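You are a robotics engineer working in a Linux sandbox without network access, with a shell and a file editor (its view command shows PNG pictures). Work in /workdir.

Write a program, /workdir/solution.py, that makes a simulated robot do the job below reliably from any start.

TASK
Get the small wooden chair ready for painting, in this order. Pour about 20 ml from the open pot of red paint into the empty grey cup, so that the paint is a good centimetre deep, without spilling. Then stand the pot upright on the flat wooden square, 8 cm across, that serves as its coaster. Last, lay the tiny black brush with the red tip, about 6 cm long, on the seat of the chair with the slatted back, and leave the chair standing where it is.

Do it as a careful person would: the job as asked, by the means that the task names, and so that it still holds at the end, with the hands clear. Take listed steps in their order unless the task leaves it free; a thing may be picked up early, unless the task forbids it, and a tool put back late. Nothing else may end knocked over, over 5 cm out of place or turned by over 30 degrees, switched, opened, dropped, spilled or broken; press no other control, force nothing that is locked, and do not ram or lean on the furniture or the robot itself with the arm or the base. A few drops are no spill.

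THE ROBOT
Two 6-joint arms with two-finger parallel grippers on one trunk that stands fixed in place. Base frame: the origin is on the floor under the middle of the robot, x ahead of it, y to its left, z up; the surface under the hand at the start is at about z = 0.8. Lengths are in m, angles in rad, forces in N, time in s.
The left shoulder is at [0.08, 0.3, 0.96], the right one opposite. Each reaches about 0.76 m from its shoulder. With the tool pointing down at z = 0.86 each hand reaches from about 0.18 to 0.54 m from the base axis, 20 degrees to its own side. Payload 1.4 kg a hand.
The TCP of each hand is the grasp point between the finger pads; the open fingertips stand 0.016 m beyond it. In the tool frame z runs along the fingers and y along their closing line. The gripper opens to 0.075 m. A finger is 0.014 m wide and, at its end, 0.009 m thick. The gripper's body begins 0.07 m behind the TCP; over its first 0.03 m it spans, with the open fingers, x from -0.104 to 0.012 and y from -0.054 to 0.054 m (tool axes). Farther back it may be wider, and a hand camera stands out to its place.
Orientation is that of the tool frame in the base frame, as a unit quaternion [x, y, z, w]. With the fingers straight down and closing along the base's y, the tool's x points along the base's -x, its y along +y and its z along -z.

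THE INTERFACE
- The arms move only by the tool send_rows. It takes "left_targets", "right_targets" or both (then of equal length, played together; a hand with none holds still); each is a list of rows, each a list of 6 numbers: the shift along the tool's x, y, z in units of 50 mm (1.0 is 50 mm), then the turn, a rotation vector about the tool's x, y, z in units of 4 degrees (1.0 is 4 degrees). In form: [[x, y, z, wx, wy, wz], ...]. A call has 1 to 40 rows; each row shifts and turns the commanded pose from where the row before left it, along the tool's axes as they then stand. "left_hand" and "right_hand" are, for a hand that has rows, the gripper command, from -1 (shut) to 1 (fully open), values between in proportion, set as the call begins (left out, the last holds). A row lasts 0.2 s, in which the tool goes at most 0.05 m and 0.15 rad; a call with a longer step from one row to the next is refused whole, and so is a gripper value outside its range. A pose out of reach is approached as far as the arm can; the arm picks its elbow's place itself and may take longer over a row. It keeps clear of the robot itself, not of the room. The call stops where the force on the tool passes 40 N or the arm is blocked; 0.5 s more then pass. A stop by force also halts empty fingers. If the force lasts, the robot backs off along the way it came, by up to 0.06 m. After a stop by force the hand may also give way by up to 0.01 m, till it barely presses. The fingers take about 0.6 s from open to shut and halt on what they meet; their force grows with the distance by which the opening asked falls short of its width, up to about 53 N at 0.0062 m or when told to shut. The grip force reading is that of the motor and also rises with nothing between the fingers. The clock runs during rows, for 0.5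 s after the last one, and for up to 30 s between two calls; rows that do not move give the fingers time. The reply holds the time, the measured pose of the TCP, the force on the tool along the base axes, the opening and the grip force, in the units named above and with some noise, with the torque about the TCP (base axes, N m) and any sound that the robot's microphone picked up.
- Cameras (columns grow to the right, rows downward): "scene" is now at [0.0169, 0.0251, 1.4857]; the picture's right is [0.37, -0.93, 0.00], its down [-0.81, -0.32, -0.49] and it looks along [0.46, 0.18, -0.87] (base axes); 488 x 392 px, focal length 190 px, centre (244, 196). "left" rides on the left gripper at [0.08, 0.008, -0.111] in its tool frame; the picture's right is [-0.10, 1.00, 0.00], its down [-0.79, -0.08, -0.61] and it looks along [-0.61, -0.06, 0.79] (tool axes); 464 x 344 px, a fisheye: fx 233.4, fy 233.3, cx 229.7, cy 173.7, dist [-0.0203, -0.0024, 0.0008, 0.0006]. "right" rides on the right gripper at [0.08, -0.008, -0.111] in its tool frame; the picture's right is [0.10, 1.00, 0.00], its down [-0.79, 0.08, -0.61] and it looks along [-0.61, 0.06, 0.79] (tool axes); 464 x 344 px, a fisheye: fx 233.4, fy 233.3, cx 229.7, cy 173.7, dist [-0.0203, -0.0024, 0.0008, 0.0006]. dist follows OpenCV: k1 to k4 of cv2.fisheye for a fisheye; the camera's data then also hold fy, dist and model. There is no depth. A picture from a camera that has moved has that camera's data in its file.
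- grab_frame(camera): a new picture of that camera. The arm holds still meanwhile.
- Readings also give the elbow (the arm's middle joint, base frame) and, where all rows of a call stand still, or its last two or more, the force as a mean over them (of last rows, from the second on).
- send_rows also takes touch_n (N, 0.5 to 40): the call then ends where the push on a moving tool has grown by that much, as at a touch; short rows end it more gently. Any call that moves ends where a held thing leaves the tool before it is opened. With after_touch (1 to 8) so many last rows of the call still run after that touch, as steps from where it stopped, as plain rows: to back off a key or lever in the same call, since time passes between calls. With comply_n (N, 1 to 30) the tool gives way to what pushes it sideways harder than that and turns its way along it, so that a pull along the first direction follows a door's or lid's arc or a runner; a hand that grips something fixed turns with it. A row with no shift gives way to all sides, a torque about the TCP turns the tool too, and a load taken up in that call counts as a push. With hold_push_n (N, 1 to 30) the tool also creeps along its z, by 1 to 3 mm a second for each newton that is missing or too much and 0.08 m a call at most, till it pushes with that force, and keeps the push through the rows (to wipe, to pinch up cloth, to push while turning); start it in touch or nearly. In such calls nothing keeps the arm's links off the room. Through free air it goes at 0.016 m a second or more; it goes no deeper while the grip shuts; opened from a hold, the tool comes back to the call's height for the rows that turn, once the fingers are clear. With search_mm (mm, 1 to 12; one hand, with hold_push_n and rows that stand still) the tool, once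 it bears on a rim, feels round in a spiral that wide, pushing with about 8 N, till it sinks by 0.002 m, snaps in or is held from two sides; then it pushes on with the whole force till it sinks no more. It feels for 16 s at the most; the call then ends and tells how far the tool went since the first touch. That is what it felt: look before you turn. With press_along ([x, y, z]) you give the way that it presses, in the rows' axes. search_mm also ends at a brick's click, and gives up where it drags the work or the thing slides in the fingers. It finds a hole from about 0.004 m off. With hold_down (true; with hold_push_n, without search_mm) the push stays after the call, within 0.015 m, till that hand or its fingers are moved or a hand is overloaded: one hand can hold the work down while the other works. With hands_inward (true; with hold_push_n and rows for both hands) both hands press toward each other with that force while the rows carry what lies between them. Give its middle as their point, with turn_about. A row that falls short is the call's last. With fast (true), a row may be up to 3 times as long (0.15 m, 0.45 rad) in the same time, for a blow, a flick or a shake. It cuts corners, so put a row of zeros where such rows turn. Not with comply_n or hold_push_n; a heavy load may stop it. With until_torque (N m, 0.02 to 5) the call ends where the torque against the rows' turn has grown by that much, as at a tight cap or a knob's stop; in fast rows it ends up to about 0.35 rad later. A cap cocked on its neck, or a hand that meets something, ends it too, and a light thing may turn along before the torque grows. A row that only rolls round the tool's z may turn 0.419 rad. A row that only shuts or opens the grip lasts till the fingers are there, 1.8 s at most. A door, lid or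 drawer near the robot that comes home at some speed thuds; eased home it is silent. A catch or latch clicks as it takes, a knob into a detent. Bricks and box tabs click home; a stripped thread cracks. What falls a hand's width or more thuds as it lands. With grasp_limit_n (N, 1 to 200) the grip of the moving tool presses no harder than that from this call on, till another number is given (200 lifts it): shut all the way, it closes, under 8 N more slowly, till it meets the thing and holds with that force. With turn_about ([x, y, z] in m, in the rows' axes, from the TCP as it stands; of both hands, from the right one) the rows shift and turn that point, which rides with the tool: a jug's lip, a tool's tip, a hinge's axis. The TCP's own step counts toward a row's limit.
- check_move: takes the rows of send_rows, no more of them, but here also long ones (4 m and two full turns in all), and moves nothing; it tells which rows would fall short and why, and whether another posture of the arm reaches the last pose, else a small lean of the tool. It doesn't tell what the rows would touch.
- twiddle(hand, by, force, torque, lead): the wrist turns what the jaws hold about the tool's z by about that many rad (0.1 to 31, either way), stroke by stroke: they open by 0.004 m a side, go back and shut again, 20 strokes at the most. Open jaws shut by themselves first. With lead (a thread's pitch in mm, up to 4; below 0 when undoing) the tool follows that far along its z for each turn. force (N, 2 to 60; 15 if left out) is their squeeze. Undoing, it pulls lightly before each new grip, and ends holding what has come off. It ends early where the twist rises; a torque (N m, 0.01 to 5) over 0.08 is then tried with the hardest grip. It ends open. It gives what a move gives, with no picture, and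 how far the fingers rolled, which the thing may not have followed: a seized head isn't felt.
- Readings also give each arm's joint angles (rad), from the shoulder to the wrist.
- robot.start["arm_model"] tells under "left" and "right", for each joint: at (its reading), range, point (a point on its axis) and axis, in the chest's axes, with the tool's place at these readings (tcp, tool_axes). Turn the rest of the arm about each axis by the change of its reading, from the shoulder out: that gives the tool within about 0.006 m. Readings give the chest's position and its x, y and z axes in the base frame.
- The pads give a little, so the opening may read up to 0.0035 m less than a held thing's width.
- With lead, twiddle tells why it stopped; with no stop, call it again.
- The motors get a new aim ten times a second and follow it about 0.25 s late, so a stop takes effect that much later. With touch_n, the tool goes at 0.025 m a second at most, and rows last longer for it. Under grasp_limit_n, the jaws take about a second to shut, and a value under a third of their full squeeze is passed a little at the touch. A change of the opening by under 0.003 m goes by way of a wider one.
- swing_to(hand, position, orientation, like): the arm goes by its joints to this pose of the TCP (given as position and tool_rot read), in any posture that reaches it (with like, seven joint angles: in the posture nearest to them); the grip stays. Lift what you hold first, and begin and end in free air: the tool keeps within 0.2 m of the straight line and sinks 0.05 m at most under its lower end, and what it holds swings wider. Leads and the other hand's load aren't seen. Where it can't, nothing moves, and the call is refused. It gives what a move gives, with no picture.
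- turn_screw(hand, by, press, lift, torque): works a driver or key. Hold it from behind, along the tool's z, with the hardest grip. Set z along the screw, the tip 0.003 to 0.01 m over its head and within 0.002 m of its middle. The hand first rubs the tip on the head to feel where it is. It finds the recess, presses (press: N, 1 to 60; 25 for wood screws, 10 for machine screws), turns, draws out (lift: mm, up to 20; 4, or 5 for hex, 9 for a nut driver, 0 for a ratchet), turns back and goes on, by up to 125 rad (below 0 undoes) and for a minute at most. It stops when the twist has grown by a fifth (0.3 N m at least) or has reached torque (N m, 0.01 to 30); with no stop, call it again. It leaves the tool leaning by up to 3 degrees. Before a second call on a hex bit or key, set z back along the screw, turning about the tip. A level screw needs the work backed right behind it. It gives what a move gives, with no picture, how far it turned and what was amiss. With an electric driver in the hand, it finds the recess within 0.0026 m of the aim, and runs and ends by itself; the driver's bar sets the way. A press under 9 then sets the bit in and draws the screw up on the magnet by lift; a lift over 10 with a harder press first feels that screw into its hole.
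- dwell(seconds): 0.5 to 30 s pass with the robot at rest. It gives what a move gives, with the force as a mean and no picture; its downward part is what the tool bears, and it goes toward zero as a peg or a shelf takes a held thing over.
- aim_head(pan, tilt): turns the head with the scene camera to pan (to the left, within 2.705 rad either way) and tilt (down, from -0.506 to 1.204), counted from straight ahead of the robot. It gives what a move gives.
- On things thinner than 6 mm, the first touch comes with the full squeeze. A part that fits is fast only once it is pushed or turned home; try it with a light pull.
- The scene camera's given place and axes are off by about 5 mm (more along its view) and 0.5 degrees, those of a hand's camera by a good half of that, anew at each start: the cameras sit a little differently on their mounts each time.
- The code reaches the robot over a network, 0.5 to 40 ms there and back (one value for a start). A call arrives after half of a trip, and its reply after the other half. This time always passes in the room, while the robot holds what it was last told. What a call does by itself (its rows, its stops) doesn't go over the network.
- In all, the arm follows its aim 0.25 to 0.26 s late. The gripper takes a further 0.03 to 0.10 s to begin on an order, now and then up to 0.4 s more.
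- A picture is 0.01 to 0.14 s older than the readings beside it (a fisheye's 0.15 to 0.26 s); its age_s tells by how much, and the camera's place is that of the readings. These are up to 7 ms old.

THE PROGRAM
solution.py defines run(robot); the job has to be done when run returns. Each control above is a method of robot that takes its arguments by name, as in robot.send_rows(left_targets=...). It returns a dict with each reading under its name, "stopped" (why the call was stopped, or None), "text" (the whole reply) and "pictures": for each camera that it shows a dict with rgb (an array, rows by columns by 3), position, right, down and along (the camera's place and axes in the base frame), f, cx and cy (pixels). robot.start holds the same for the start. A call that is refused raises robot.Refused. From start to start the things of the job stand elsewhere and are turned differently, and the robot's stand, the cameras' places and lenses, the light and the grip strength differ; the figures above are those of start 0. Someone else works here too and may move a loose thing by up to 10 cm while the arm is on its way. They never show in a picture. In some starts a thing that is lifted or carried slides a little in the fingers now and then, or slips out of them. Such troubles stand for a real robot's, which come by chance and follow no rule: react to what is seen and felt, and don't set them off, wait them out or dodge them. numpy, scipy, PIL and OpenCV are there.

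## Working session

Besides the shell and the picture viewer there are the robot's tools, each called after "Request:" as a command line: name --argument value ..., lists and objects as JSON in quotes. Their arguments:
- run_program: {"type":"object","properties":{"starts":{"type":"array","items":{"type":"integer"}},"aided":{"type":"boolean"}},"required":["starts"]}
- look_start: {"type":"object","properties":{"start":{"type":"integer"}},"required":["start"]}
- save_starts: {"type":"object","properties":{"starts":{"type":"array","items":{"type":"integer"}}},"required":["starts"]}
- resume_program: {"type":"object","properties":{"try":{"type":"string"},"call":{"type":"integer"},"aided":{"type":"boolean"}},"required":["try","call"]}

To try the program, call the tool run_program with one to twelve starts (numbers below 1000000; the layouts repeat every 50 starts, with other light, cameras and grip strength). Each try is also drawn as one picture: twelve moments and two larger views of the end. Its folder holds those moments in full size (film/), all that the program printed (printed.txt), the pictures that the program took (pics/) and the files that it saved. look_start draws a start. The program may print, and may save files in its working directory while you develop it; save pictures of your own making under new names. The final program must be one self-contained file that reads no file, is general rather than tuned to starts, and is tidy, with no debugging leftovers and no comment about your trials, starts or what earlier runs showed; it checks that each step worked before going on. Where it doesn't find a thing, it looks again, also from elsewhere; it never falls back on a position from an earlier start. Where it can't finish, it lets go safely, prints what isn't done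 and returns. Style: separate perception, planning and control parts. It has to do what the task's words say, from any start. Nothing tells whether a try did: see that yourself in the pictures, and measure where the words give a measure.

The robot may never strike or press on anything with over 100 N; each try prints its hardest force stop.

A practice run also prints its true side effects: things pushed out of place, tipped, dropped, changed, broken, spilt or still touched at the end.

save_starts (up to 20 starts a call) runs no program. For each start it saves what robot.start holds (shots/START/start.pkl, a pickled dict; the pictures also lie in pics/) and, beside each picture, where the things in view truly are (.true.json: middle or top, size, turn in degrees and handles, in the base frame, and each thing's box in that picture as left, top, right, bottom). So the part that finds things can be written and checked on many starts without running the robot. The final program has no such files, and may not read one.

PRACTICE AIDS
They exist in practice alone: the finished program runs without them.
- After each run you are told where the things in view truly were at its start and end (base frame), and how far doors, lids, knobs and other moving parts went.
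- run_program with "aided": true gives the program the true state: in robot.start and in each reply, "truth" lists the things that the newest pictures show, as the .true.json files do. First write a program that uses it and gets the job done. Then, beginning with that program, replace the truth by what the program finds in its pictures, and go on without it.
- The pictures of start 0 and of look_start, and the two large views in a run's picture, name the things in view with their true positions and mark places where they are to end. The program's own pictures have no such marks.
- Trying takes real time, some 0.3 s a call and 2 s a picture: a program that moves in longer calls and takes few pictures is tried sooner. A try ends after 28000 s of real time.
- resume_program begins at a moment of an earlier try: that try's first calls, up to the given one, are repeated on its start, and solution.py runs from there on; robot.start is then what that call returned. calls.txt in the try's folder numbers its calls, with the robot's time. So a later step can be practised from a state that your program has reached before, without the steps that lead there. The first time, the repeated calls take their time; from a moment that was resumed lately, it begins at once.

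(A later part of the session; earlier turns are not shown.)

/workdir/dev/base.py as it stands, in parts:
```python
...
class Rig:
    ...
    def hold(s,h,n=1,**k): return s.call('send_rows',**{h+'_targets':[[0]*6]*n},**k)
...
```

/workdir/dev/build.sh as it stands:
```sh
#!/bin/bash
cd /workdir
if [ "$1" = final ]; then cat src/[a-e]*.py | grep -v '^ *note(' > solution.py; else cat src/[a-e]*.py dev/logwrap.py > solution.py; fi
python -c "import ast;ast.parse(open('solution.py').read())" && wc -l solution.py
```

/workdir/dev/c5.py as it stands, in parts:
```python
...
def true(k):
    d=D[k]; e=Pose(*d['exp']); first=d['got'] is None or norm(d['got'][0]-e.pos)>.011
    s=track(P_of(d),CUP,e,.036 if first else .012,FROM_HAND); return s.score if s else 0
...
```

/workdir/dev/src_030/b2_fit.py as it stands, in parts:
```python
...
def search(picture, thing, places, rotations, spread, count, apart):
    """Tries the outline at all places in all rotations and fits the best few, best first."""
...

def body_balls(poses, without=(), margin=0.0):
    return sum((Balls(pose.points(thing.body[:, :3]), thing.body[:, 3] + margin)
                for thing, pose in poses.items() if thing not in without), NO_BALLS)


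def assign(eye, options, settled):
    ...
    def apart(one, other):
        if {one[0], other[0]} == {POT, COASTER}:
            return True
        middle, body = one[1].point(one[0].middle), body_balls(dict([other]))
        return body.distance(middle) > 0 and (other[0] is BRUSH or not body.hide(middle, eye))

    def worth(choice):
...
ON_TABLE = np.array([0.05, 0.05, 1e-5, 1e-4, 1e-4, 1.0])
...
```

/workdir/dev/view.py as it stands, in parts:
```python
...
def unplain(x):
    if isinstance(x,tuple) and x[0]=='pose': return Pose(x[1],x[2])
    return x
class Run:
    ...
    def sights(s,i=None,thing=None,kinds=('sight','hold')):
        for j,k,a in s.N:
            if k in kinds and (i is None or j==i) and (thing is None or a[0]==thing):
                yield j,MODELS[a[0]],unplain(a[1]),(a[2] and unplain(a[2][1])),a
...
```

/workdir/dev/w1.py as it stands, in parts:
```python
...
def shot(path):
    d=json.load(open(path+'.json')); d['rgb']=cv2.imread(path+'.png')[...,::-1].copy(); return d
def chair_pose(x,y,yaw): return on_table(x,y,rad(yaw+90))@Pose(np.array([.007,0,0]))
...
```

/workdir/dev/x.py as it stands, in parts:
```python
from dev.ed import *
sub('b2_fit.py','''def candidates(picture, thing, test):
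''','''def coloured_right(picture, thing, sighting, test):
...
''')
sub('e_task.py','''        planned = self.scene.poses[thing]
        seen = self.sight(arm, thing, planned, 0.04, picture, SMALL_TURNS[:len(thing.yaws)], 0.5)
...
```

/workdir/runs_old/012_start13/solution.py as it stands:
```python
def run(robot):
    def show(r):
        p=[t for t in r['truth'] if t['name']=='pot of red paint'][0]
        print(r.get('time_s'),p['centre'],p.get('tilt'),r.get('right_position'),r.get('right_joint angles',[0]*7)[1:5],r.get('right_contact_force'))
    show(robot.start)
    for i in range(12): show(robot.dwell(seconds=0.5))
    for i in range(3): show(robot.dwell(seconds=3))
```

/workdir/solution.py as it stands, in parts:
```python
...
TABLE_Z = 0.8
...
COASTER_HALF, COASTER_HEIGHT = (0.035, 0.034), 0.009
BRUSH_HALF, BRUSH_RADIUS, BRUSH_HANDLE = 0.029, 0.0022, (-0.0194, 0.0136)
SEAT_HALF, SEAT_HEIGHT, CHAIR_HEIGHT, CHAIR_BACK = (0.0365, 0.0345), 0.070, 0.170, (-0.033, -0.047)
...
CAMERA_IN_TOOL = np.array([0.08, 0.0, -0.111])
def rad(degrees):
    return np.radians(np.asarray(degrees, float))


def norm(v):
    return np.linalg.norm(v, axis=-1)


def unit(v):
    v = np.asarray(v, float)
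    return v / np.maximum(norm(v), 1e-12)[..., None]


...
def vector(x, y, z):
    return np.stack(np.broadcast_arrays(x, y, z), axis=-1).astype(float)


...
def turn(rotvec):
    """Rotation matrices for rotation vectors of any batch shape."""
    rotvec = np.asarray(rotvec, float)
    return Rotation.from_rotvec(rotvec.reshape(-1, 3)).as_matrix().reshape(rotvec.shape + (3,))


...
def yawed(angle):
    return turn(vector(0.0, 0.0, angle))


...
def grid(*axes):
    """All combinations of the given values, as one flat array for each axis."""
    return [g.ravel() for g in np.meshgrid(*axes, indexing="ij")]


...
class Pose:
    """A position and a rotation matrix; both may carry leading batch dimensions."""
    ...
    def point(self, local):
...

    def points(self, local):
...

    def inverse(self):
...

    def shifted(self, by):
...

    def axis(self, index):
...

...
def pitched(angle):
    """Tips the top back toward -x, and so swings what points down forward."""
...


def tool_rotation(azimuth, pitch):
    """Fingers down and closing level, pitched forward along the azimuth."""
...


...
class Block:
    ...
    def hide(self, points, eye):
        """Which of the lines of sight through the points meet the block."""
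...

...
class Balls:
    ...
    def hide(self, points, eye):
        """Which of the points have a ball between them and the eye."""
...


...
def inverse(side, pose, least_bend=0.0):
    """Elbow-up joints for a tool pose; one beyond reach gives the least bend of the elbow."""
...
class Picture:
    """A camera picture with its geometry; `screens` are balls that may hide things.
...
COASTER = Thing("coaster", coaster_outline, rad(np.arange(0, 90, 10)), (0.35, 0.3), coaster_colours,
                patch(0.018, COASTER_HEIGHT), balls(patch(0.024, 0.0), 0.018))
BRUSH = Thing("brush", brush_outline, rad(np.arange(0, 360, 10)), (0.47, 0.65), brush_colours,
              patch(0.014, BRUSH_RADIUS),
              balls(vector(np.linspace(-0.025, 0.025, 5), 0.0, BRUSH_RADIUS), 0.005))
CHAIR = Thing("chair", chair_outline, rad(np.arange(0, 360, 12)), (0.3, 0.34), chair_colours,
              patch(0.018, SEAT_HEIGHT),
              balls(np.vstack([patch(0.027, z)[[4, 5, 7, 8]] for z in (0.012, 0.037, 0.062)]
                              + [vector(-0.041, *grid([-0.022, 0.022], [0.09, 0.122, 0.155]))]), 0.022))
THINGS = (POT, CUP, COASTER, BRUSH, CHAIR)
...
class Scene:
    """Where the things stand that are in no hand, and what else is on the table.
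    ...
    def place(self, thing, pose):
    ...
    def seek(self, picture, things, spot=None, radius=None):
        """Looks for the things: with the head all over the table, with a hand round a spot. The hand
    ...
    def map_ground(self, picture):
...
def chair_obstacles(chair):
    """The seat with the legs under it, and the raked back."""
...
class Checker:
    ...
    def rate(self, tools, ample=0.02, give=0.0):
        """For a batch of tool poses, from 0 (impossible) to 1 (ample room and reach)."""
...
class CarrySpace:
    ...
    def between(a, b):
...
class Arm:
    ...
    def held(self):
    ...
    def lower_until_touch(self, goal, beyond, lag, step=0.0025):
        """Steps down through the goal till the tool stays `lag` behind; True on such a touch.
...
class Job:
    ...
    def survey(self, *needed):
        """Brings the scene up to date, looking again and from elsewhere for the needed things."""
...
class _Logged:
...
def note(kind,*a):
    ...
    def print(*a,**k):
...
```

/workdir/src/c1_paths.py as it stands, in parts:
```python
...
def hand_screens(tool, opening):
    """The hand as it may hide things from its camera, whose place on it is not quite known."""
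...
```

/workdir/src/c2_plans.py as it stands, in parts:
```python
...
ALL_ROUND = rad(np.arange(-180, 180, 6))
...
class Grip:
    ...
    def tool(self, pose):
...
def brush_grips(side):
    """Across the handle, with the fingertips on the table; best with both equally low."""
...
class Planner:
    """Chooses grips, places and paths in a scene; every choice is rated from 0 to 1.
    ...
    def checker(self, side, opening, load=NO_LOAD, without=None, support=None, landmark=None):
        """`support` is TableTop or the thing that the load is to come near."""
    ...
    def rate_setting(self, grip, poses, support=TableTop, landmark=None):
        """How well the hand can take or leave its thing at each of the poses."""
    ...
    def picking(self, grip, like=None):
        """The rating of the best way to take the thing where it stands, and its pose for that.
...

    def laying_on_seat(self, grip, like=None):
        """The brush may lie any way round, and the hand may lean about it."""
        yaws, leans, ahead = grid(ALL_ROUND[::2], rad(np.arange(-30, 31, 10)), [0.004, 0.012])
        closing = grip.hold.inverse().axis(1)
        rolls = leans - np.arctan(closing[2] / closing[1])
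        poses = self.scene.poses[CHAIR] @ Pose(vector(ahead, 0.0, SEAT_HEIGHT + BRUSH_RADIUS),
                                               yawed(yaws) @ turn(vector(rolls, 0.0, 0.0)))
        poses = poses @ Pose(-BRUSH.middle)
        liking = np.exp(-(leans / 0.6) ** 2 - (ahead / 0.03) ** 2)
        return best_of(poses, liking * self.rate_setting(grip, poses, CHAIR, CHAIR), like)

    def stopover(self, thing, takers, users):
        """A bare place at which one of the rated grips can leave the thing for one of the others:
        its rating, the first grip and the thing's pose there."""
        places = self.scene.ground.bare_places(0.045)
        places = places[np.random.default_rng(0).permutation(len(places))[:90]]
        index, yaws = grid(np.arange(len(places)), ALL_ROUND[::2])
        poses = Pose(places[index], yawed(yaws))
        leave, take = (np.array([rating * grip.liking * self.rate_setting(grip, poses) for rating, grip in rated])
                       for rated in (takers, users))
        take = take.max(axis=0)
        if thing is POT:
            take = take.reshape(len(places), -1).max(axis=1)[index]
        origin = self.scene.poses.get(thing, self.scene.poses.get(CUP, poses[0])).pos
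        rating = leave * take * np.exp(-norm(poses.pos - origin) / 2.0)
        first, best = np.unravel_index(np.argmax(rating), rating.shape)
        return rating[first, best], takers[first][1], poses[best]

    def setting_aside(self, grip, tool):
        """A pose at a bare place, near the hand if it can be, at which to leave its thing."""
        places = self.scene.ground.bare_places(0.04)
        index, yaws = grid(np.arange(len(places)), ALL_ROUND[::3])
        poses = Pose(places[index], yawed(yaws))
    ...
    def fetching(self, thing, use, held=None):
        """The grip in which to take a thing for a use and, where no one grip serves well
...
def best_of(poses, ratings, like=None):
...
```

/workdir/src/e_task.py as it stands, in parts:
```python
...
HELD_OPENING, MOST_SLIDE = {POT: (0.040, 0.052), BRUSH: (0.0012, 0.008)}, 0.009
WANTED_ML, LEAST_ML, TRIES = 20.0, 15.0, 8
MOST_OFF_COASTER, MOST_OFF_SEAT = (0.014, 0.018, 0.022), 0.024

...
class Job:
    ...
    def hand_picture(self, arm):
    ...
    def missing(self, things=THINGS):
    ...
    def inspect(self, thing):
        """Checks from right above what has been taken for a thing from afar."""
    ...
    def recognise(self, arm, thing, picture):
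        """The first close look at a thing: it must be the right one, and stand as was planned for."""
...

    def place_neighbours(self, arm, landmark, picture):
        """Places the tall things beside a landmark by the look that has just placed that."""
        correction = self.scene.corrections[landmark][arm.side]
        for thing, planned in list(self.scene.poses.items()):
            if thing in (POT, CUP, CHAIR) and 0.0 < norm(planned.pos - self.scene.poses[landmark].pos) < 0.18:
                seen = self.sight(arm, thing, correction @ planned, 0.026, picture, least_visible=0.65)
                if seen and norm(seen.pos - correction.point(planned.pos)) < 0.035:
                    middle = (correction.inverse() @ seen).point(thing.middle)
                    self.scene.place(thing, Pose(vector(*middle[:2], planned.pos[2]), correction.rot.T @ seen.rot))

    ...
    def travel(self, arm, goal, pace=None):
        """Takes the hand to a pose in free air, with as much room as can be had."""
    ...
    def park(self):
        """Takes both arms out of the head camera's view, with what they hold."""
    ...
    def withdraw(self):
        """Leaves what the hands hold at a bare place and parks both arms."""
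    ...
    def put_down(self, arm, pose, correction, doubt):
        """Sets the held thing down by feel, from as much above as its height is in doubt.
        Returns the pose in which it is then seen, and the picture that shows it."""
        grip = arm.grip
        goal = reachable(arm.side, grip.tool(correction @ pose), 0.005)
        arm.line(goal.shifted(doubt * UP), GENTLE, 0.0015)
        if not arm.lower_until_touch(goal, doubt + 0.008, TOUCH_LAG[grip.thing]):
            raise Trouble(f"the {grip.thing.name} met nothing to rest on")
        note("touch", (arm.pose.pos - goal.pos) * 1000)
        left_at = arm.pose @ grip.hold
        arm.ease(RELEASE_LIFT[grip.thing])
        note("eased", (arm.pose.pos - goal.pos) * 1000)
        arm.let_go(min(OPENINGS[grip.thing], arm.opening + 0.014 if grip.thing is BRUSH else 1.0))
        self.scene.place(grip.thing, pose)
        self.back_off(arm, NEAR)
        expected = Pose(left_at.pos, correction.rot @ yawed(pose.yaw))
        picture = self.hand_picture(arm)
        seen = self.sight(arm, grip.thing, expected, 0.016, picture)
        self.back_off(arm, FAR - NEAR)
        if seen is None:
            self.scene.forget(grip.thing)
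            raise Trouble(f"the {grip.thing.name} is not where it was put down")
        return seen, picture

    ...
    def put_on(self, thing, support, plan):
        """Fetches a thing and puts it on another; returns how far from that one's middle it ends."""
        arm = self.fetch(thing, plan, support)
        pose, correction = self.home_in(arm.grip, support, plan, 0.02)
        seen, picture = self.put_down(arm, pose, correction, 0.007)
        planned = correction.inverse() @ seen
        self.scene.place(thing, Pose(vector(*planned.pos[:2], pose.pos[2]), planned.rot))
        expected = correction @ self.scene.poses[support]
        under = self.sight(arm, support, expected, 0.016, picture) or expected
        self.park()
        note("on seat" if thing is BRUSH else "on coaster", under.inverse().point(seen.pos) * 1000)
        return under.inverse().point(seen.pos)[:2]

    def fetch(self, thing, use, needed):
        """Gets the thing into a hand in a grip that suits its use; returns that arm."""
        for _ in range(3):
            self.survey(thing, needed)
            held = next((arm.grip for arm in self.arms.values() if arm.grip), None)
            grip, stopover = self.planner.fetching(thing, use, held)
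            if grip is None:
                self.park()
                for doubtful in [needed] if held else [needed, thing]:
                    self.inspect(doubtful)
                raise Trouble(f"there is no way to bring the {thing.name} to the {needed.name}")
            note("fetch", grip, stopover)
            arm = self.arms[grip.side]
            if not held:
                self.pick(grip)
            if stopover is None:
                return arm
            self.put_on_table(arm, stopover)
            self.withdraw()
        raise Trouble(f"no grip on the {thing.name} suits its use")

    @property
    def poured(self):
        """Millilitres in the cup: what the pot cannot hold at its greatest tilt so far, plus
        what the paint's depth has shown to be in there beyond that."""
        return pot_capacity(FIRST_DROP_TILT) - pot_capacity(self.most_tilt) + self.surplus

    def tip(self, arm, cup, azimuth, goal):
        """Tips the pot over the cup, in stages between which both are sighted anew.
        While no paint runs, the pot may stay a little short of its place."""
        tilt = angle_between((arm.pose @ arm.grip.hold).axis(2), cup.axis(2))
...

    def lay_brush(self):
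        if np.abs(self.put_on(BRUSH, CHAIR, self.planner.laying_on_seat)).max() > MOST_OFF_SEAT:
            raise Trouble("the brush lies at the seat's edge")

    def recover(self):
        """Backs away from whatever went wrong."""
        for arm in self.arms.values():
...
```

View /workdir/pics/a.png

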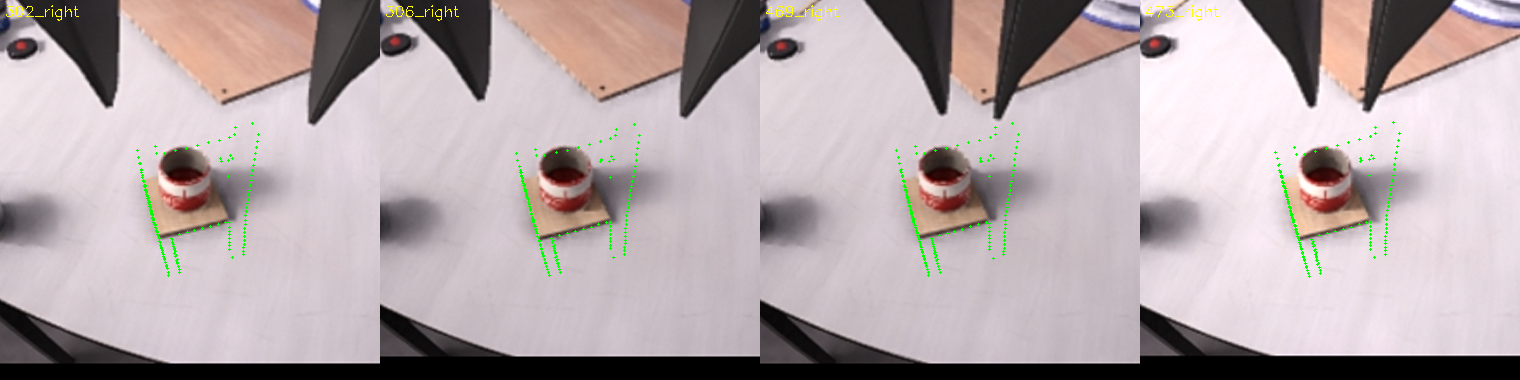

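```bash
cd /workdir && cp solution.py /tmp/dev_prev.py && rm -rf dev/src_031 && cp -r src dev/src_031 && python - <<'E'
from dev.ed import sub,between
between('c2_plans.py','    def laying_on_seat(','    def stopover(','''    def laying_on_seat(self, grip, like=None):
        """The brush may lie any way round, and the hand may lean about it. Where that leaves
        little room or reach, it may lie more to one side and go down with one end first."""
        def choose(worth, *choices):
            yaws, leans, dips, ahead, aside = grid(*choices)
            closing = grip.hold.inverse().axis(1)
            rolls = leans - np.arctan(closing[2] / closing[1])
            middles = vector(ahead, aside, SEAT_HEIGHT + BRUSH_RADIUS + BRUSH_HALF * np.abs(np.sin(dips)))
            poses = Pose(middles, yawed(yaws) @ pitched(dips) @ turn(vector(rolls, 0.0, 0.0)))
            poses = self.scene.poses[CHAIR] @ poses @ Pose(-BRUSH.middle)
            liking = worth * np.exp(-(leans / 0.6) ** 2 - (dips / 0.9) ** 2 - (ahead ** 2 + aside ** 2) / 0.03 ** 2)
            return best_of(poses, liking * self.rate_setting(grip, poses, CHAIR, CHAIR), like)

        level = choose(1.0, ALL_ROUND[::2], rad(np.arange(-30, 31, 10)), 0.0, [0.004, 0.012], 0.0)
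        if level[0] > 0.2:
            return level
        dipped = choose(0.6, ALL_ROUND, rad([0, -15, 15, -30, 30]), rad([0, -14, 14, -28, 28]),
                        [0.009, 0.015], [0.0, -0.01, 0.01])
        return max(level, dipped, key=lambda rated: rated[0])

    def looking_at_seat(self, side, opening):
        """The best rating and tool pose for a look at the seat, from high up and past the back."""
        chair = self.scene.poses[CHAIR]
        seat, back = chair.point(CHAIR.middle), chair_obstacles(chair)[1]
        azimuths, pitches, rolls = grid(ALL_ROUND[::2], rad(np.arange(0, 61, 10)), rad(np.arange(-180, 180, 45)))
        tools = Pose(seat, tool_rotation(azimuths, pitches) @ yawed(rolls)) @ Pose(vector(-0.02, 0.0, -0.15))
        eyes = tools.point(CAMERA_IN_TOOL)
        clear = np.mean([~back.hide(eyes, spot) for spot in chair.points(CHAIR.spots)], axis=0)
        liking = clear ** 3 * np.maximum(unit(eyes - seat)[:, 2], 0.0)
        return best_of(tools, liking * self.checker(side, opening).rate(tools, 0.03))

''')
sub('b2_fit.py','''            return True
        middle, body =''','''            return True
        if BRUSH not in (one[0], other[0]) and norm((one[1].pos - other[1].pos)[:2]) < 0.045:
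            return False
        middle, body =''')
sub('b2_fit.py','''def body_balls(''','''def brush_on_seat(picture, chair):
    """The brush's pose in the chair's frame if a hand's picture shows it on the seat, else None."""
    places = chair.points(vector(*grid(*[np.arange(-half, half, 0.0025) for half in SEAT_HALF]), SEAT_HEIGHT))
    found = search(picture, BRUSH, places, chair.rot @ yawed(BRUSH.yaws), ON_TABLE, 6, 0.005)
    return chair.inverse() @ found[0].pose if found and found[0].merit > 0.8 * BRUSH.least_scores[1] else None


def body_balls(''')
E
cat > dev/w6.py <<'E'
from dev.w1 import *
S=Scene(); P=Picture(shot('runs/032_start45/pics/216_scene'))
S.seek(P,THINGS); S.map_ground(P); pl=Planner(S)
head=S.poses[CHAIR]; true=chair_pose(.565,.407,-75)
def show(g,p):
    t=g.hold.inverse(); tool=g.tool(p); c=S.poses[CHAIR].inverse()@p
    return 'pitch %.0f end %d lean %.0f | dip %.0f at %s yaw %.0f tilt %.0f camz %.3f'%(np.degrees(np.arctan2(t.rot[0,2],-t.rot[2,2])*np.sign(-t.rot[0,0])),t.rot[0,0]>0,np.degrees(np.arcsin(t.rot[2,1])),np.degrees(np.arcsin(p.rot[2,0])),c.point(BRUSH.middle)*1000,np.degrees(c.yaw),180-np.degrees(tool.tilt),tool.point(CAMERA_IN_TOOL)[2])
for label,pose in (('head',head),('true',true),('far',true.shifted(np.array([.012,.003,0]))),('farther',true.shifted(np.array([.04,.008,0])))):
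    S.place(CHAIR,pose); t0=time.time()
    g,st=pl.fetching(BRUSH,pl.laying_on_seat)
    if g is None: print(label,None); continue
    r,p=pl.laying_on_seat(g)
    print(label,'%.1fs'%(time.time()-t0),st and st.pos,'pick %.2f lay %.2f'%(pl.picking(g)[0],r),show(g,p))
    r,t=pl.looking_at_seat('left',.02); print('   look %.2f'%r,pose.inverse().point(t.point(CAMERA_IN_TOOL)))
S.place(CHAIR,true)
for g in brush_grips('left'):
    if g.hold.rot[1,1]**2>.999:
        r,p=pl.laying_on_seat(g); print('pick %.2f lay %.2f'%(pl.picking(g)[0],r),show(g,p))
E
export OMP_NUM_THREADS=1 OPENBLAS_NUM_THREADS=1; time python -m dev.w6
```

```text
head 12.4s None pick 0.69 lay 0.13 pitch -20 end 1 lean 0 | dip 14 at [15.    10.    79.216] yaw -72 tilt 34 camz 1.028
   look 0.78 [-0.055  0.109  0.309]
true 10.5s None pick 0.77 lay 0.09 pitch -10 end 1 lean 0 | dip 28 at [15.    10.    85.815] yaw -72 tilt 38 camz 1.033
   look 0.75 [-0.055  0.109  0.309]
far 10.3s None pick 0.77 lay 0.05 pitch -10 end 1 lean 0 | dip 28 at [15.    10.    85.815] yaw -66 tilt 38 camz 1.033
   look 0.75 [-0.073  0.144  0.284]
farther 10.7s None pick 0.52 lay 0.04 pitch 40 end 0 lean 0 | dip 28 at [15.    10.    85.815] yaw -66 tilt 68 camz 0.859
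   look 0.68 [-0.073  0.144  0.284]
pick 0.00 lay 0.09 pitch -20 end 0 lean 0 | dip -28 at [15.    10.    85.815] yaw 108 tilt 48 camz 1.031
pick 0.00 lay 0.08 pitch -10 end 0 lean 0 | dip -28 at [15.    10.    85.815] yaw 108 tilt 38 camz 1.035
pick 0.51 lay 0.03 pitch 0 end 0 lean 0 | dip -28 at [15.    10.    85.815] yaw 84 tilt 31 camz 1.031
pick 0.67 lay 0.01 pitch 10 end 0 lean 0 | dip 28 at [15.    10.    85.815] yaw -24 tilt 48 camz 0.921
pick 0.71 lay 0.05 pitch 20 end 0 lean 0 | dip 28 at [15.    10.    85.815] yaw -72 tilt 48 camz 0.910
pick 0.65 lay 0.08 pitch 30 end 0 lean 0 | dip 28 at [15.    10.    85.815] yaw -72 tilt 58 camz 0.884
pick 0.52 lay 0.09 pitch 40 end 0 lean 0 | dip 14 at [15.    10.    79.216] yaw -72 tilt 54 camz 0.889
pick 0.00 lay 0.09 pitch 50 end 0 lean 0 | dip 14 at [15.    10.    79.216] yaw -72 tilt 64 camz 0.864
pick 0.69 lay 0.10 pitch -20 end 1 lean 0 | dip 14 at [15.    10.    79.216] yaw -72 tilt 34 camz 1.028
pick 0.77 lay 0.09 pitch -10 end 1 lean 0 | dip 28 at [15.    10.    85.815] yaw -72 tilt 38 camz 1.033
pick 0.73 lay 0.03 pitch 0 end 1 lean 0 | dip 28 at [15.    10.    85.815] yaw -96 tilt 31 camz 1.028
pick 0.57 lay 0.02 pitch 10 end 1 lean 0 | dip 28 at [15.    10.    85.815] yaw -120 tilt 33 camz 1.016
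pick 0.16 lay 0.04 pitch 20 end 1 lean 0 | dip -28 at [15.    10.    85.815] yaw 108 tilt 48 camz 0.912
pick 0.00 lay 0.07 pitch 30 end 1 lean 0 | dip -28 at [15.    10.    85.815] yaw 108 tilt 58 camz 0.887
pick 0.00 lay 0.08 pitch 40 end 1 lean 0 | dip -28 at [15.    10.    85.815] yaw 108 tilt 68 camz 0.861
pick 0.00 lay 0.09 pitch 50 end 1 lean 0 | dip -14 at [15.    10.    79.216] yaw 108 tilt 64 camz 0.865
real	1m7.794s
user	1m6.419s
sys	0m1.002s
```

```bash
cd /workdir && python - <<'E'
from dev.ed import sub,between
sub('e_task.py','''            if grip is None:
                self.park()
                for doubtful in [needed] if held else [needed, thing]:
                    self.inspect(doubtful)
                raise''','''            if grip is None:
                self.reconsider(thing, needed, held)
                raise''')
sub('e_task.py','''    @property
    def poured(self):''','''    def reconsider(self, thing, needed, held):
        """Where no plan is found, first the view is cleared, then the hand is emptied,
        and only with both hands free are the two things themselves checked."""
        if not held:
            self.inspect(needed)
            self.inspect(thing)
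        elif self.arms[held.side].parked:
            self.withdraw()
        else:
            self.park()

    @property
    def poured(self):''')
sub('e_task.py','lower_until_touch(goal, doubt + 0.008,','lower_until_touch(goal, doubt + 0.02,')
sub('e_task.py','''    def lay_brush(self):
        if np.abs(self.put_on(BRUSH, CHAIR, self.planner.laying_on_seat)).max() > MOST_OFF_SEAT:
            raise''','''    def lay_brush(self):
        place = self.search_seat() if self.missing([BRUSH, CHAIR]) == [BRUSH] else None
        if place is None:
            place = self.put_on(BRUSH, CHAIR, self.planner.laying_on_seat)
        if np.abs(place).max() > MOST_OFF_SEAT:
            raise''')
sub('e_task.py','''    def place_neighbours(''','''    def search_seat(self):
        """Looks for the brush on the chair; returns how far from the seat's middle it lies, or None."""
        rating, tool, arm = max(((*self.planner.looking_at_seat(arm.side, arm.opening), arm)
                                 for arm in self.arms.values()), key=lambda option: option[0])
        if rating == 0.0:
            return None
        self.travel(arm, tool.shifted(arm.usual_offset))
        picture = self.hand_picture(arm)
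        self.park()
        chair = self.recognise(arm, CHAIR, picture)
        brush = chair and brush_on_seat(picture, chair)
        note("seat", brush and brush.pos * 1000)
        if brush:
            self.scene.place(BRUSH, self.scene.poses[CHAIR] @ brush)
        return brush and brush.pos[:2]

    def place_neighbours(''')
sub('e_task.py','''        self.scene.place(thing, Pose(vector(*planned.pos[:2], pose.pos[2]), planned.rot))
''','''        self.scene.place(thing, Pose(vector(*planned.pos[:2], TABLE_Z + TOP_HEIGHT[support]), planned.rot))
''')
sub('e_task.py','''WANTED_ML, LEAST_ML, TRIES = 20.0, 15.0, 8
MOST_OFF_COASTER, MOST_OFF_SEAT = (0.014, 0.018, 0.022), 0.024''','''WANTED_ML, LEAST_ML, TRIES = 20.0, 15.0, 10
TOP_HEIGHT = {COASTER: COASTER_HEIGHT, CHAIR: SEAT_HEIGHT}
MOST_OFF_COASTER, MOST_OFF_SEAT = (0.014, 0.018, 0.022), 0.026''')
E
cat > dev/only_brush.py <<'E'

Job.pour = lambda self: None
Job.stand_pot = lambda self: None
_lay = Job.lay_brush
def _lay2(self):
    _lay(self)
    self.search_seat()
Job.lay_brush = _lay2
E
dev/build.sh && cat dev/only_brush.py >> solution.py; cat dev/sum.py
```

```text
2146 solution.py
from dev.view import *
import re
def summary(name):
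    R=Run(name); T=open(f'runs/{name}/notes.txt').read().split('\n')
    keep=[l for l in T if re.search(r'FAKE|NONE|fetch|touch|depth|on coaster|on seat|Trying|Not done|cpu',l)]
    print('==',name,' | '.join(re.sub(r' +',' ',l).replace('fetch ','').replace('pitch ','p').replace('lean ','l').replace(' stop None','') for l in keep))
if __name__=='__main__':
    for d in sorted(glob.glob(f'runs/{sys.argv[1]}*'),key=lambda x:int(x.split('start')[1])): summary(d[5:])
```

Request:
run_program --starts '[45,95]' --aided true

```text
start 45: the program ran to its end; ended at 167 s after 51 calls; force stops 0; side effects: none; picture: runs/035_start45/film.png
truly, at the start (base frame, m): pot of red paint middle [0.623, 0.045, 0.823], turned -10.0 degrees; paint mixing cup middle [0.459, 0.004, 0.823], turned -175.0 degrees; seat blank middle [0.551, -0.182, 0.804], turned 31.0 degrees; stubby brush middle [0.576, 0.25, 0.802], turned 84.0 degrees; small wooden chair middle [0.565, 0.407, 0.885], turned -75.0 degrees; rinsing glass middle [0.715, 0.355, 0.846], turned 180.0 degrees; lid of the green paint middle [0.72, 0.245, 0.845], turned 180.0 degrees; pot of green paint middle [0.72, 0.245, 0.823], turned 180.0 degrees; lid of the red paint middle [0.75, 0.15, 0.806], turned -180.0 degrees; model table middle [0.76, 0.475, 0.85], turned 172.0 degrees; lid of the blue paint middle [0.8, 0.245, 0.845], turned 180.0 degrees; pot of blue paint middle [0.8, 0.245, 0.823], turned 180.0 degrees
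truly, at the end (base frame, m): pot of red paint middle [0.623, 0.045, 0.823], turned -10.0 degrees; paint mixing cup middle [0.459, 0.004, 0.823], turned -175.0 degrees; seat blank middle [0.551, -0.182, 0.804], turned 31.0 degrees; stubby brush middle [0.583, 0.413, 0.873], turned -56.0 degrees; small wooden chair middle [0.566, 0.406, 0.885], turned -74.0 degrees

start 95: the program ran to its end; ended at 175 s after 56 calls; force stops 0; side effects: none; picture: runs/035_start95/film.png
truly, at the start (base frame, m): pot of red paint middle [0.623, 0.045, 0.823], turned -10.0 degrees; paint mixing cup middle [0.459, 0.004, 0.823], turned -175.0 degrees; seat blank middle [0.551, -0.182, 0.804], turned 31.0 degrees; stubby brush middle [0.576, 0.25, 0.802], turned 84.0 degrees; small wooden chair middle [0.565, 0.407, 0.885], turned -75.0 degrees; rinsing glass middle [0.715, 0.355, 0.846], turned 180.0 degrees; lid of the green paint middle [0.72, 0.245, 0.845], turned 180.0 degrees; pot of green paint middle [0.72, 0.245, 0.823], turned 180.0 degrees; lid of the red paint middle [0.75, 0.15, 0.806], turned -180.0 degrees; model table middle [0.76, 0.475, 0.85], turned 172.0 degrees; lid of the blue paint middle [0.8, 0.245, 0.845], turned 180.0 degrees; pot of blue paint middle [0.8, 0.245, 0.823], turned 180.0 degrees
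truly, at the end (base frame, m): pot of red paint middle [0.623, 0.045, 0.823], turned -10.0 degrees; paint mixing cup middle [0.459, 0.004, 0.823], turned -175.0 degrees; seat blank middle [0.551, -0.182, 0.804], turned 31.0 degrees; stubby brush middle [0.586, 0.423, 0.873], turned -54.0 degrees; small wooden chair middle [0.565, 0.405, 0.885], turned -75.0 degrees
```

```bash
cd /workdir && cat runs/035_start45/notes.txt | cut -c1-150; echo; tail -22 runs/035_start95/notes.txt | cut -c1-150; python - <<'E'
from dev.view import *
for n in ('035_start45','035_start95'):
    R=Run(n); prev=None
    for i,(k,a,r) in enumerate(R.L):
        T={t['name']:t for t in r.get('truth',[])}
        if i>28 and k=='grab_frame': print(i,[ (T[x]['centre'],T[x].get('yaw')) for x in ('stubby brush','small wooden chair') if x in T])
E
```

```text
[1] travel 45. 4. 36.6 36.6 79.2
[3] travel 45. 4. 33.5 30.7 30.7
[4] Done: pouring the paint.
[4] Done: standing the pot on its coaster.
[6] scene pot[610.,44.,14.] cup[448.,3.,-29.] coaster[538.,-181.,31.] brush[563.,245.,82.] chair[557.,399.,15.]
[6] travel 45. 4. 80.2 45. 55.3
[9] travel 45. 4. 55.2 45. 79.2
[10] scene pot[610.,44.,14.] cup[448.,3.,-29.] coaster[538.,-181.,31.] brush[563.,245.,82.] chair[557.,399.,16.]
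[10] fetch brush left pitch 20 lean 0 stop None
[11] plan 0.7
[11] travel 45. 4. 79.2 46.3 111.4
[13] sight brush 0.97 vis 1.00 d[17.5,3.7,-1.1] r[0.,-0.,2.3] w24.3
[13] sight chair NONE w24.3
[13] plan 0.6
[13] travel 45. 4. 114.3 39.7 39.7
[15] sight brush 0.96 vis 1.00 d[-0.7,5.2,-1.5] r[0.,-0.,0.6] w24.3
[17] sight brush 0.90 vis 1.00 d[-0.6,0.5,0.6] r[-0.1,0.,-0.1] w24.3
[26] plan 0.1
[26] travel 45. 4. 51.3 45.3 60.7
[30] sight chair 0.59 vis 1.00 d[7.4,6.3,3.7] r[0.7,-2.6,-0.8] w3.4
[30] plan 0.1
[30] travel 45. 4. 62.4 24.6 24.6
[32] sight chair 0.73 vis 0.92 d[0.4,-3.1,-1.8] r[-1.2,-0.6,0.6] w3.4
[34] sight chair 0.73 vis 0.89 d[-0.6,0.1,0.] r[0.1,-0.4,-0.4] w3.4
[40] touch [-0.7,-2.,2.5]
[41] eased [-1.4,-2.9,4.]
[44] sight brush 0.84 vis 1.00 d[-0.7,-3.2,-5.5] r[0.1,0.1,1.1] w17.4
[45] sight chair 0.64 vis 0.77 d[1.1,1.7,0.1] r[-0.1,-0.2,1.9] w17.4
[46] travel 45. 4. 51.5 51.5 72.8
[47] on seat [10.8,2.9,74.2]
[47] travel 45. 4. 73.6 48.3 48.3
[50] travel 45. 4. 69.7 69.7 73.4
[51] sight chair 0.59 vis 0.99 d[5.6,-0.,3.] r[0.4,-1.9,0.7] w17.4
[51] seat [11.2,2.,70.]
[51] Done: laying the brush on the chair.
cpu 57

[13] travel 45. 4. 92.8 39.8 39.8
[15] sight brush 0.95 vis 1.00 d[0.3,3.4,1.] r[-0.,0.,0.4] w24.3
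[17] sight brush 0.91 vis 1.00 d[-1.4,0.7,1.4] r[-0.1,0.,-0.2] w24.3
[29] plan 0.1
[29] travel 45. 4. 48.5 45.8 71.2
[33] sight chair 0.62 vis 1.00 d[-4.3,7.4,6.9] r[1.5,-3.,-5.3] w3.6
[33] plan 0.1
[33] travel 45. 4. 65.7 24. 24.
[35] sight chair 0.62 vis 0.94 d[0.8,-3.2,-3.1] r[-1.4,-0.7,0.7] w3.6
[37] sight chair 0.68 vis 0.88 d[-1.,0.1,1.2] r[0.3,-0.2,-0.3] w3.6
[45] touch [1.5,0.1,-3.4]
[46] eased [1.4,-0.6,-2.4]
[49] sight brush 0.82 vis 1.00 d[-0.,4.4,-1.5] r[-0.1,0.,2.5] w17.2
[50] sight chair 0.60 vis 0.85 d[-0.1,0.1,-0.3] r[-0.4,-0.1,0.9] w17.2
[51] travel 45. 4. 52.6 52.6 77.6
[52] on seat [17.8,12.9,72.6]
[52] travel 45. 4. 79. 52.7 52.7
[55] travel 45. 4. 68.4 68.4 78.1
[56] sight chair 0.59 vis 0.97 d[-0.6,-0.3,2.7] r[1.5,-2.1,-4.2] w17.2
[56] seat [17.7,12.3,70.]
[56] Done: laying the brush on the chair.
cpu 55
30 [([0.578, 0.478, 0.948], -61.0), ([0.565, 0.407, 0.885], -75.0)]
32 [([0.57, 0.44, 0.915], -58.0), ([0.565, 0.407, 0.885], -75.0)]
34 [([0.578, 0.426, 0.893], -57.0), ([0.565, 0.407, 0.885], -75.0)]
44 [([0.583, 0.413, 0.873], -56.0), ([0.566, 0.406, 0.885], -74.0)]
49 [([0.583, 0.413, 0.873], -56.0), ([0.566, 0.406, 0.885], -74.0)]
33 [([0.582, 0.487, 0.95], -57.0), ([0.565, 0.407, 0.885], -75.0)]
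35 [([0.568, 0.447, 0.921], -58.0), ([0.565, 0.407, 0.885], -75.0)]
37 [([0.577, 0.432, 0.892], -57.0), ([0.565, 0.407, 0.885], -75.0)]
49 [([0.586, 0.423, 0.873], -54.0), ([0.565, 0.405, 0.885], -75.0)]
54 [([0.586, 0.423, 0.873], -54.0), ([0.565, 0.405, 0.885], -75.0)]
```

```bash
cd /workdir && cat > dev/w7.py <<'E'
from dev.view import *
from multiprocessing import Pool
def f(name):
    R=Run(name); out=[]
    laid=[j for j,k,a in R.N if k=='on seat']
    S=[(j,p,a) for j,m,e,p,a in R.sights(thing='chair') if p]
    for j,p,a in S:
        arm=a[3]; tool=unplain(arm[2])
        if arm[4] and arm[4][2]=='brush' and norm(tool.pos-p.point(CHAIR.middle))<0.08: continue
        P=Picture(R.shot(j),hand_screens(tool,arm[3]))
        places = p.points(vector(*grid(*[np.arange(-half, half, 0.0025) for half in SEAT_HALF]), SEAT_HEIGHT))
        found = search(P, BRUSH, places, p.rot @ yawed(BRUSH.yaws), ON_TABLE, 6, 0.005)
        on=bool(laid) and abs(j-laid[-1])<5 and not arm[4]
        out.append((on,round(float(found[0].merit),2) if found else 0,name,j))
    return out
if __name__=='__main__':
    names=[d[5:] for r in ('028','029','030') for d in sorted(glob.glob(f'runs/{r}*'))]
    with Pool(2) as p: O=sum(p.map(f,names),[])
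    print('with',sorted(o[1] for o in O if o[0])); print('without',sorted(o[1] for o in O if not o[0])); print([o for o in O if o[0]==(o[1]<.52)])
E
export OMP_NUM_THREADS=1 OPENBLAS_NUM_THREADS=1; time python -m dev.w7
```

```text
multiprocessing.pool.RemoteTraceback: 
"""
Traceback (most recent call last):
  File "/workdir/dev/w7.py", line 10, in f
    P=Picture(R.shot(j),hand_screens(tool,arm[3]))
              ~~~~~~^^^
  File "/workdir/dev/view.py", line 8, in shot
    def shot(s,i): return pic(s.L,i)
                          ~~~^^^^^^^
  File "/workdir/dev/tools.py", line 37, in pic
    def pic(L,i): return list(L[i][2]['pictures'].values())[0]
                         ~~~~~~~~~~~~~~~~~~~~~~~~~~~~~~~~~~^^^
IndexError: list index out of range
"""

The above exception was the direct cause of the following exception:

Traceback (most recent call last):
  File "/workdir/dev/w7.py", line 18, in <module>
    with Pool(2) as p: O=sum(p.map(f,names),[])
                             ~~~~~^^^^^^^^^
IndexError: list index out of range

real	0m11.032s
user	0m17.676s
sys	0m0.601s
```

```bash
cd /workdir && sed -i 's/        P=Picture(R.shot(j),/        if not R.L[j][2].get("pictures"): j=max(i for i in range(j) if R.L[i][2].get("pictures"))\n        P=Picture(R.shot(j),/' dev/w7.py && export OMP_NUM_THREADS=1 OPENBLAS_NUM_THREADS=1; time python -m dev.w7
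```

```text
with [0.66, 0.7, 0.7, 0.71, 0.71, 0.72, 0.74, 0.74, 0.74, 0.78, 0.79, 0.83, 0.83, 0.89, 0.9, 0.9, 0.9, 0.9, 0.92, 0.93, 0.94, 0.94, 0.96, 0.96, 0.96, 0.97, 0.97, 0.98]
without [0.0, 0.17, 0.25, 0.25, 0.26, 0.26, 0.27, 0.28, 0.29, 0.29, 0.3, 0.31, 0.32, 0.32, 0.33, 0.34, 0.34, 0.34, 0.34, 0.34, 0.34, 0.35, 0.35, 0.35, 0.35, 0.35, 0.36, 0.36, 0.36, 0.37, 0.37, 0.37, 0.38, 0.38, 0.38, 0.38, 0.39, 0.39, 0.39, 0.39, 0.4, 0.42, 0.42, 0.44, 0.44, 0.44, 0.44, 0.45, 0.47, 0.48, 0.49, 0.52, 0.53, 0.54, 0.59, 0.66, 0.87]
[(False, 0.53, '029_start201', 60), (False, 0.54, '029_start201', 171), (False, 0.87, '029_start204', 150), (False, 0.52, '029_start209', 26), (False, 0.59, '029_start218', 174), (False, 0.66, '030_start208', 142)]
real	0m53.135s
user	1m36.339s
sys	0m1.608s
```

```bash
cd /workdir && python - <<'E'
from dev.ed import sub
sub('b2_fit.py','found[0].merit > 0.8 * BRUSH.least_scores[1]','found[0].merit > BRUSH.least_scores[1]')
E
cat > dev/only_brush2.py <<'E'

Job.pour = lambda self: None
Job.stand_pot = lambda self: None
_lay = Job.lay_brush
def _lay2(self):
    if not self.scene.ground:
        self.survey(BRUSH); self.search_seat()
    _lay(self)
Job.lay_brush = _lay2
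_grips = brush_grips
def brush_grips(side):
    return [g for g in _grips(side) if np.pi - g.hold.tilt > rad(28)]
E
dev/build.sh && cat dev/only_brush2.py >> solution.py
```

```text
2146 solution.py
```

Request:
run_program --starts '[145,195]' --aided true

```text
start 145: the program ran to its end; ended at 191 s after 65 calls; force stops 0; side effects: none; picture: runs/036_start145/film.png
truly, at the start (base frame, m): pot of red paint middle [0.623, 0.045, 0.823], turned -10.0 degrees; paint mixing cup middle [0.459, 0.004, 0.823], turned -175.0 degrees; seat blank middle [0.551, -0.182, 0.804], turned 31.0 degrees; stubby brush middle [0.576, 0.25, 0.802], turned 84.0 degrees; small wooden chair middle [0.565, 0.407, 0.885], turned -75.0 degrees; rinsing glass middle [0.715, 0.355, 0.846], turned 180.0 degrees; lid of the green paint middle [0.72, 0.245, 0.845], turned 180.0 degrees; pot of green paint middle [0.72, 0.245, 0.823], turned 180.0 degrees; lid of the red paint middle [0.75, 0.15, 0.806], turned -180.0 degrees; model table middle [0.76, 0.475, 0.85], turned 172.0 degrees; lid of the blue paint middle [0.8, 0.245, 0.845], turned 180.0 degrees; pot of blue paint middle [0.8, 0.245, 0.823], turned 180.0 degrees
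truly, at the end (base frame, m): pot of red paint middle [0.623, 0.045, 0.823], turned -10.0 degrees; paint mixing cup middle [0.459, 0.004, 0.823], turned -175.0 degrees; seat blank middle [0.551, -0.182, 0.804], turned 31.0 degrees; stubby brush middle [0.589, 0.417, 0.873], turned -54.0 degrees; small wooden chair middle [0.564, 0.405, 0.885], turned -71.0 degrees
[58] Trying again: the brush is not where it was put down.

start 195: the program ran to its end; ended at 172 s after 58 calls; force stops 0; side effects: none; picture: runs/036_start195/film.png
truly, at the start (base frame, m): pot of red paint middle [0.623, 0.045, 0.823], turned -10.0 degrees; paint mixing cup middle [0.459, 0.004, 0.823], turned -175.0 degrees; seat blank middle [0.551, -0.182, 0.804], turned 31.0 degrees; stubby brush middle [0.576, 0.25, 0.802], turned 84.0 degrees; small wooden chair middle [0.565, 0.407, 0.885], turned -75.0 degrees; rinsing glass middle [0.715, 0.355, 0.846], turned 180.0 degrees; lid of the green paint middle [0.72, 0.245, 0.845], turned 180.0 degrees; pot of green paint middle [0.72, 0.245, 0.823], turned 180.0 degrees; lid of the red paint middle [0.75, 0.15, 0.806], turned -180.0 degrees; model table middle [0.76, 0.475, 0.85], turned 172.0 degrees; lid of the blue paint middle [0.8, 0.245, 0.845], turned 180.0 degrees; pot of blue paint middle [0.8, 0.245, 0.823], turned 180.0 degrees
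truly, at the end (base frame, m): pot of red paint middle [0.623, 0.045, 0.823], turned -10.0 degrees; paint mixing cup middle [0.459, 0.004, 0.823], turned -175.0 degrees; seat blank middle [0.551, -0.182, 0.804], turned 31.0 degrees; stubby brush middle [0.589, 0.416, 0.873], turned -52.0 degrees; small wooden chair middle [0.566, 0.407, 0.885], turned -76.0 degrees
[52] Trying again: the brush is not where it was put down.
```

```bash
cd /workdir && grep -v travel runs/036_start145/notes.txt | cut -c1-120 | tail -22; grep "seat\|touch" runs/036_start195/notes.txt; python - <<'E'
from dev.view import *
R=Run('036_start145'); print([i for i,(k,a,r) in enumerate(R.L) if k=='grab_frame'])
E
```

```text
[14] seat None
[15] scene pot[622.,51.,13.] cup[455.,8.,-22.] coaster[548.,-180.,-59.] brush[573.,257.,80.] chair[568.,416.,17.]
[15] fetch brush left pitch 30 lean 0 stop None
[16] plan 0.7
[18] sight brush 0.91 vis 1.00 d[5.,-9.3,0.1] r[-0.3,0.,3.7] w24.5
[18] sight chair 0.66 vis 0.25 d[12.9,2.9,-1.8] r[-0.,-0.7,-6.7] w24.5
[18] plan 0.6
[20] sight brush 0.92 vis 1.00 d[-2.5,1.4,1.9] r[-0.6,0.,-0.2] w24.5
[22] sight brush 0.93 vis 0.97 d[-1.1,-1.5,2.] r[-0.5,0.,-0.4] w24.5
[35] plan 0.0962
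[38] sight chair 0.57 vis 0.95 d[2.8,7.1,4.] r[0.1,-2.3,-2.7] w3.7
[38] plan 0.0755
[40] sight chair 0.50 vis 0.92 d[1.9,-5.1,-1.6] r[-0.5,-0.,2.3] w3.7
[42] sight chair 0.43 vis 0.87 d[0.4,-1.7,8.3] r[1.2,-0.5,1.4] w3.7
[53] touch [-1.,-1.1,-9.3]
[54] eased [-1.3,-1.5,-8.6]
[57] sight brush NONE w17.6
[58] Trying again: the brush is not where it was put down.
[65] sight chair 0.55 vis 0.97 d[-0.6,-4.1,2.8] r[0.3,-1.9,1.7] w17.6
[65] seat [20.2,2.5,70.]
[65] Done: laying the brush on the chair.
cpu 56
[14] seat None
[47] touch [0.,-0.8,-1.7]
[58] seat [17.,3.5,70.]
[6, 8, 12, 15, 18, 20, 22, 38, 40, 42, 57, 63]
```

```bash
cd /workdir && python -m dev.full 036_start145:38,40,42,57,63 035_start45:32,34,44
```

```text
(no output)
```

View /workdir/pics/a.png

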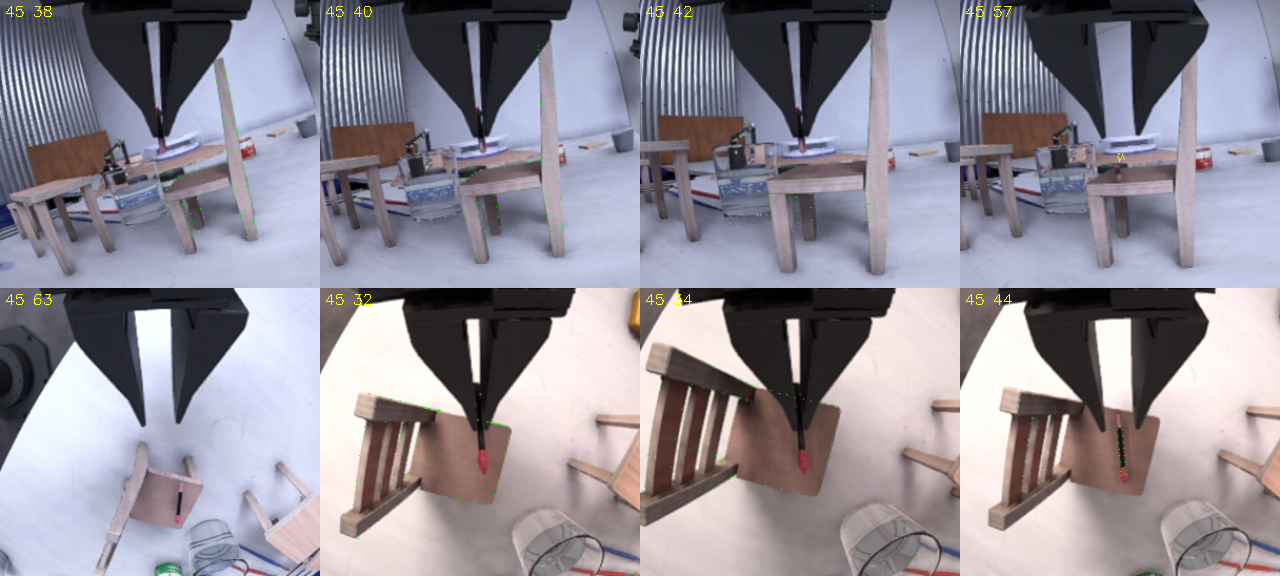

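```bash
cd /workdir && python - <<'E'
from dev.ed import sub
sub('c2_plans.py','''            liking = worth * np.exp(-(leans / 0.6) ** 2 - (dips / 0.9) ** 2 - (ahead ** 2 + aside ** 2) / 0.03 ** 2)
            return best_of(poses, liking * self.rate_setting(grip, poses, CHAIR, CHAIR), like)
''','''            eye_height = grip.tool(poses).point(CAMERA_IN_TOOL)[:, 2] - TABLE_Z - SEAT_HEIGHT
            liking = np.exp(-(leans / 0.6) ** 2 - (dips / 0.9) ** 2 - (np.hypot(ahead, aside) / 0.03) ** 2)
            liking *= worth * np.interp(eye_height, [0.01, 0.055], [0.6, 1.0])
            return best_of(poses, liking * self.rate_setting(grip, poses, CHAIR, CHAIR), like)
''')
sub('c2_plans.py','''        """The brush may lie any way round, and the hand may lean about it. Where that leaves
        little room or reach, it may lie more to one side and go down with one end first."""''','''        """The brush may lie any way round, and the hand may lean about it, best with its camera
        well above the seat. Where that leaves little room or reach, the brush may lie more to
        one side and go down with one end first."""''')
E
dev/build.sh
```

```text
2149 solution.py
```

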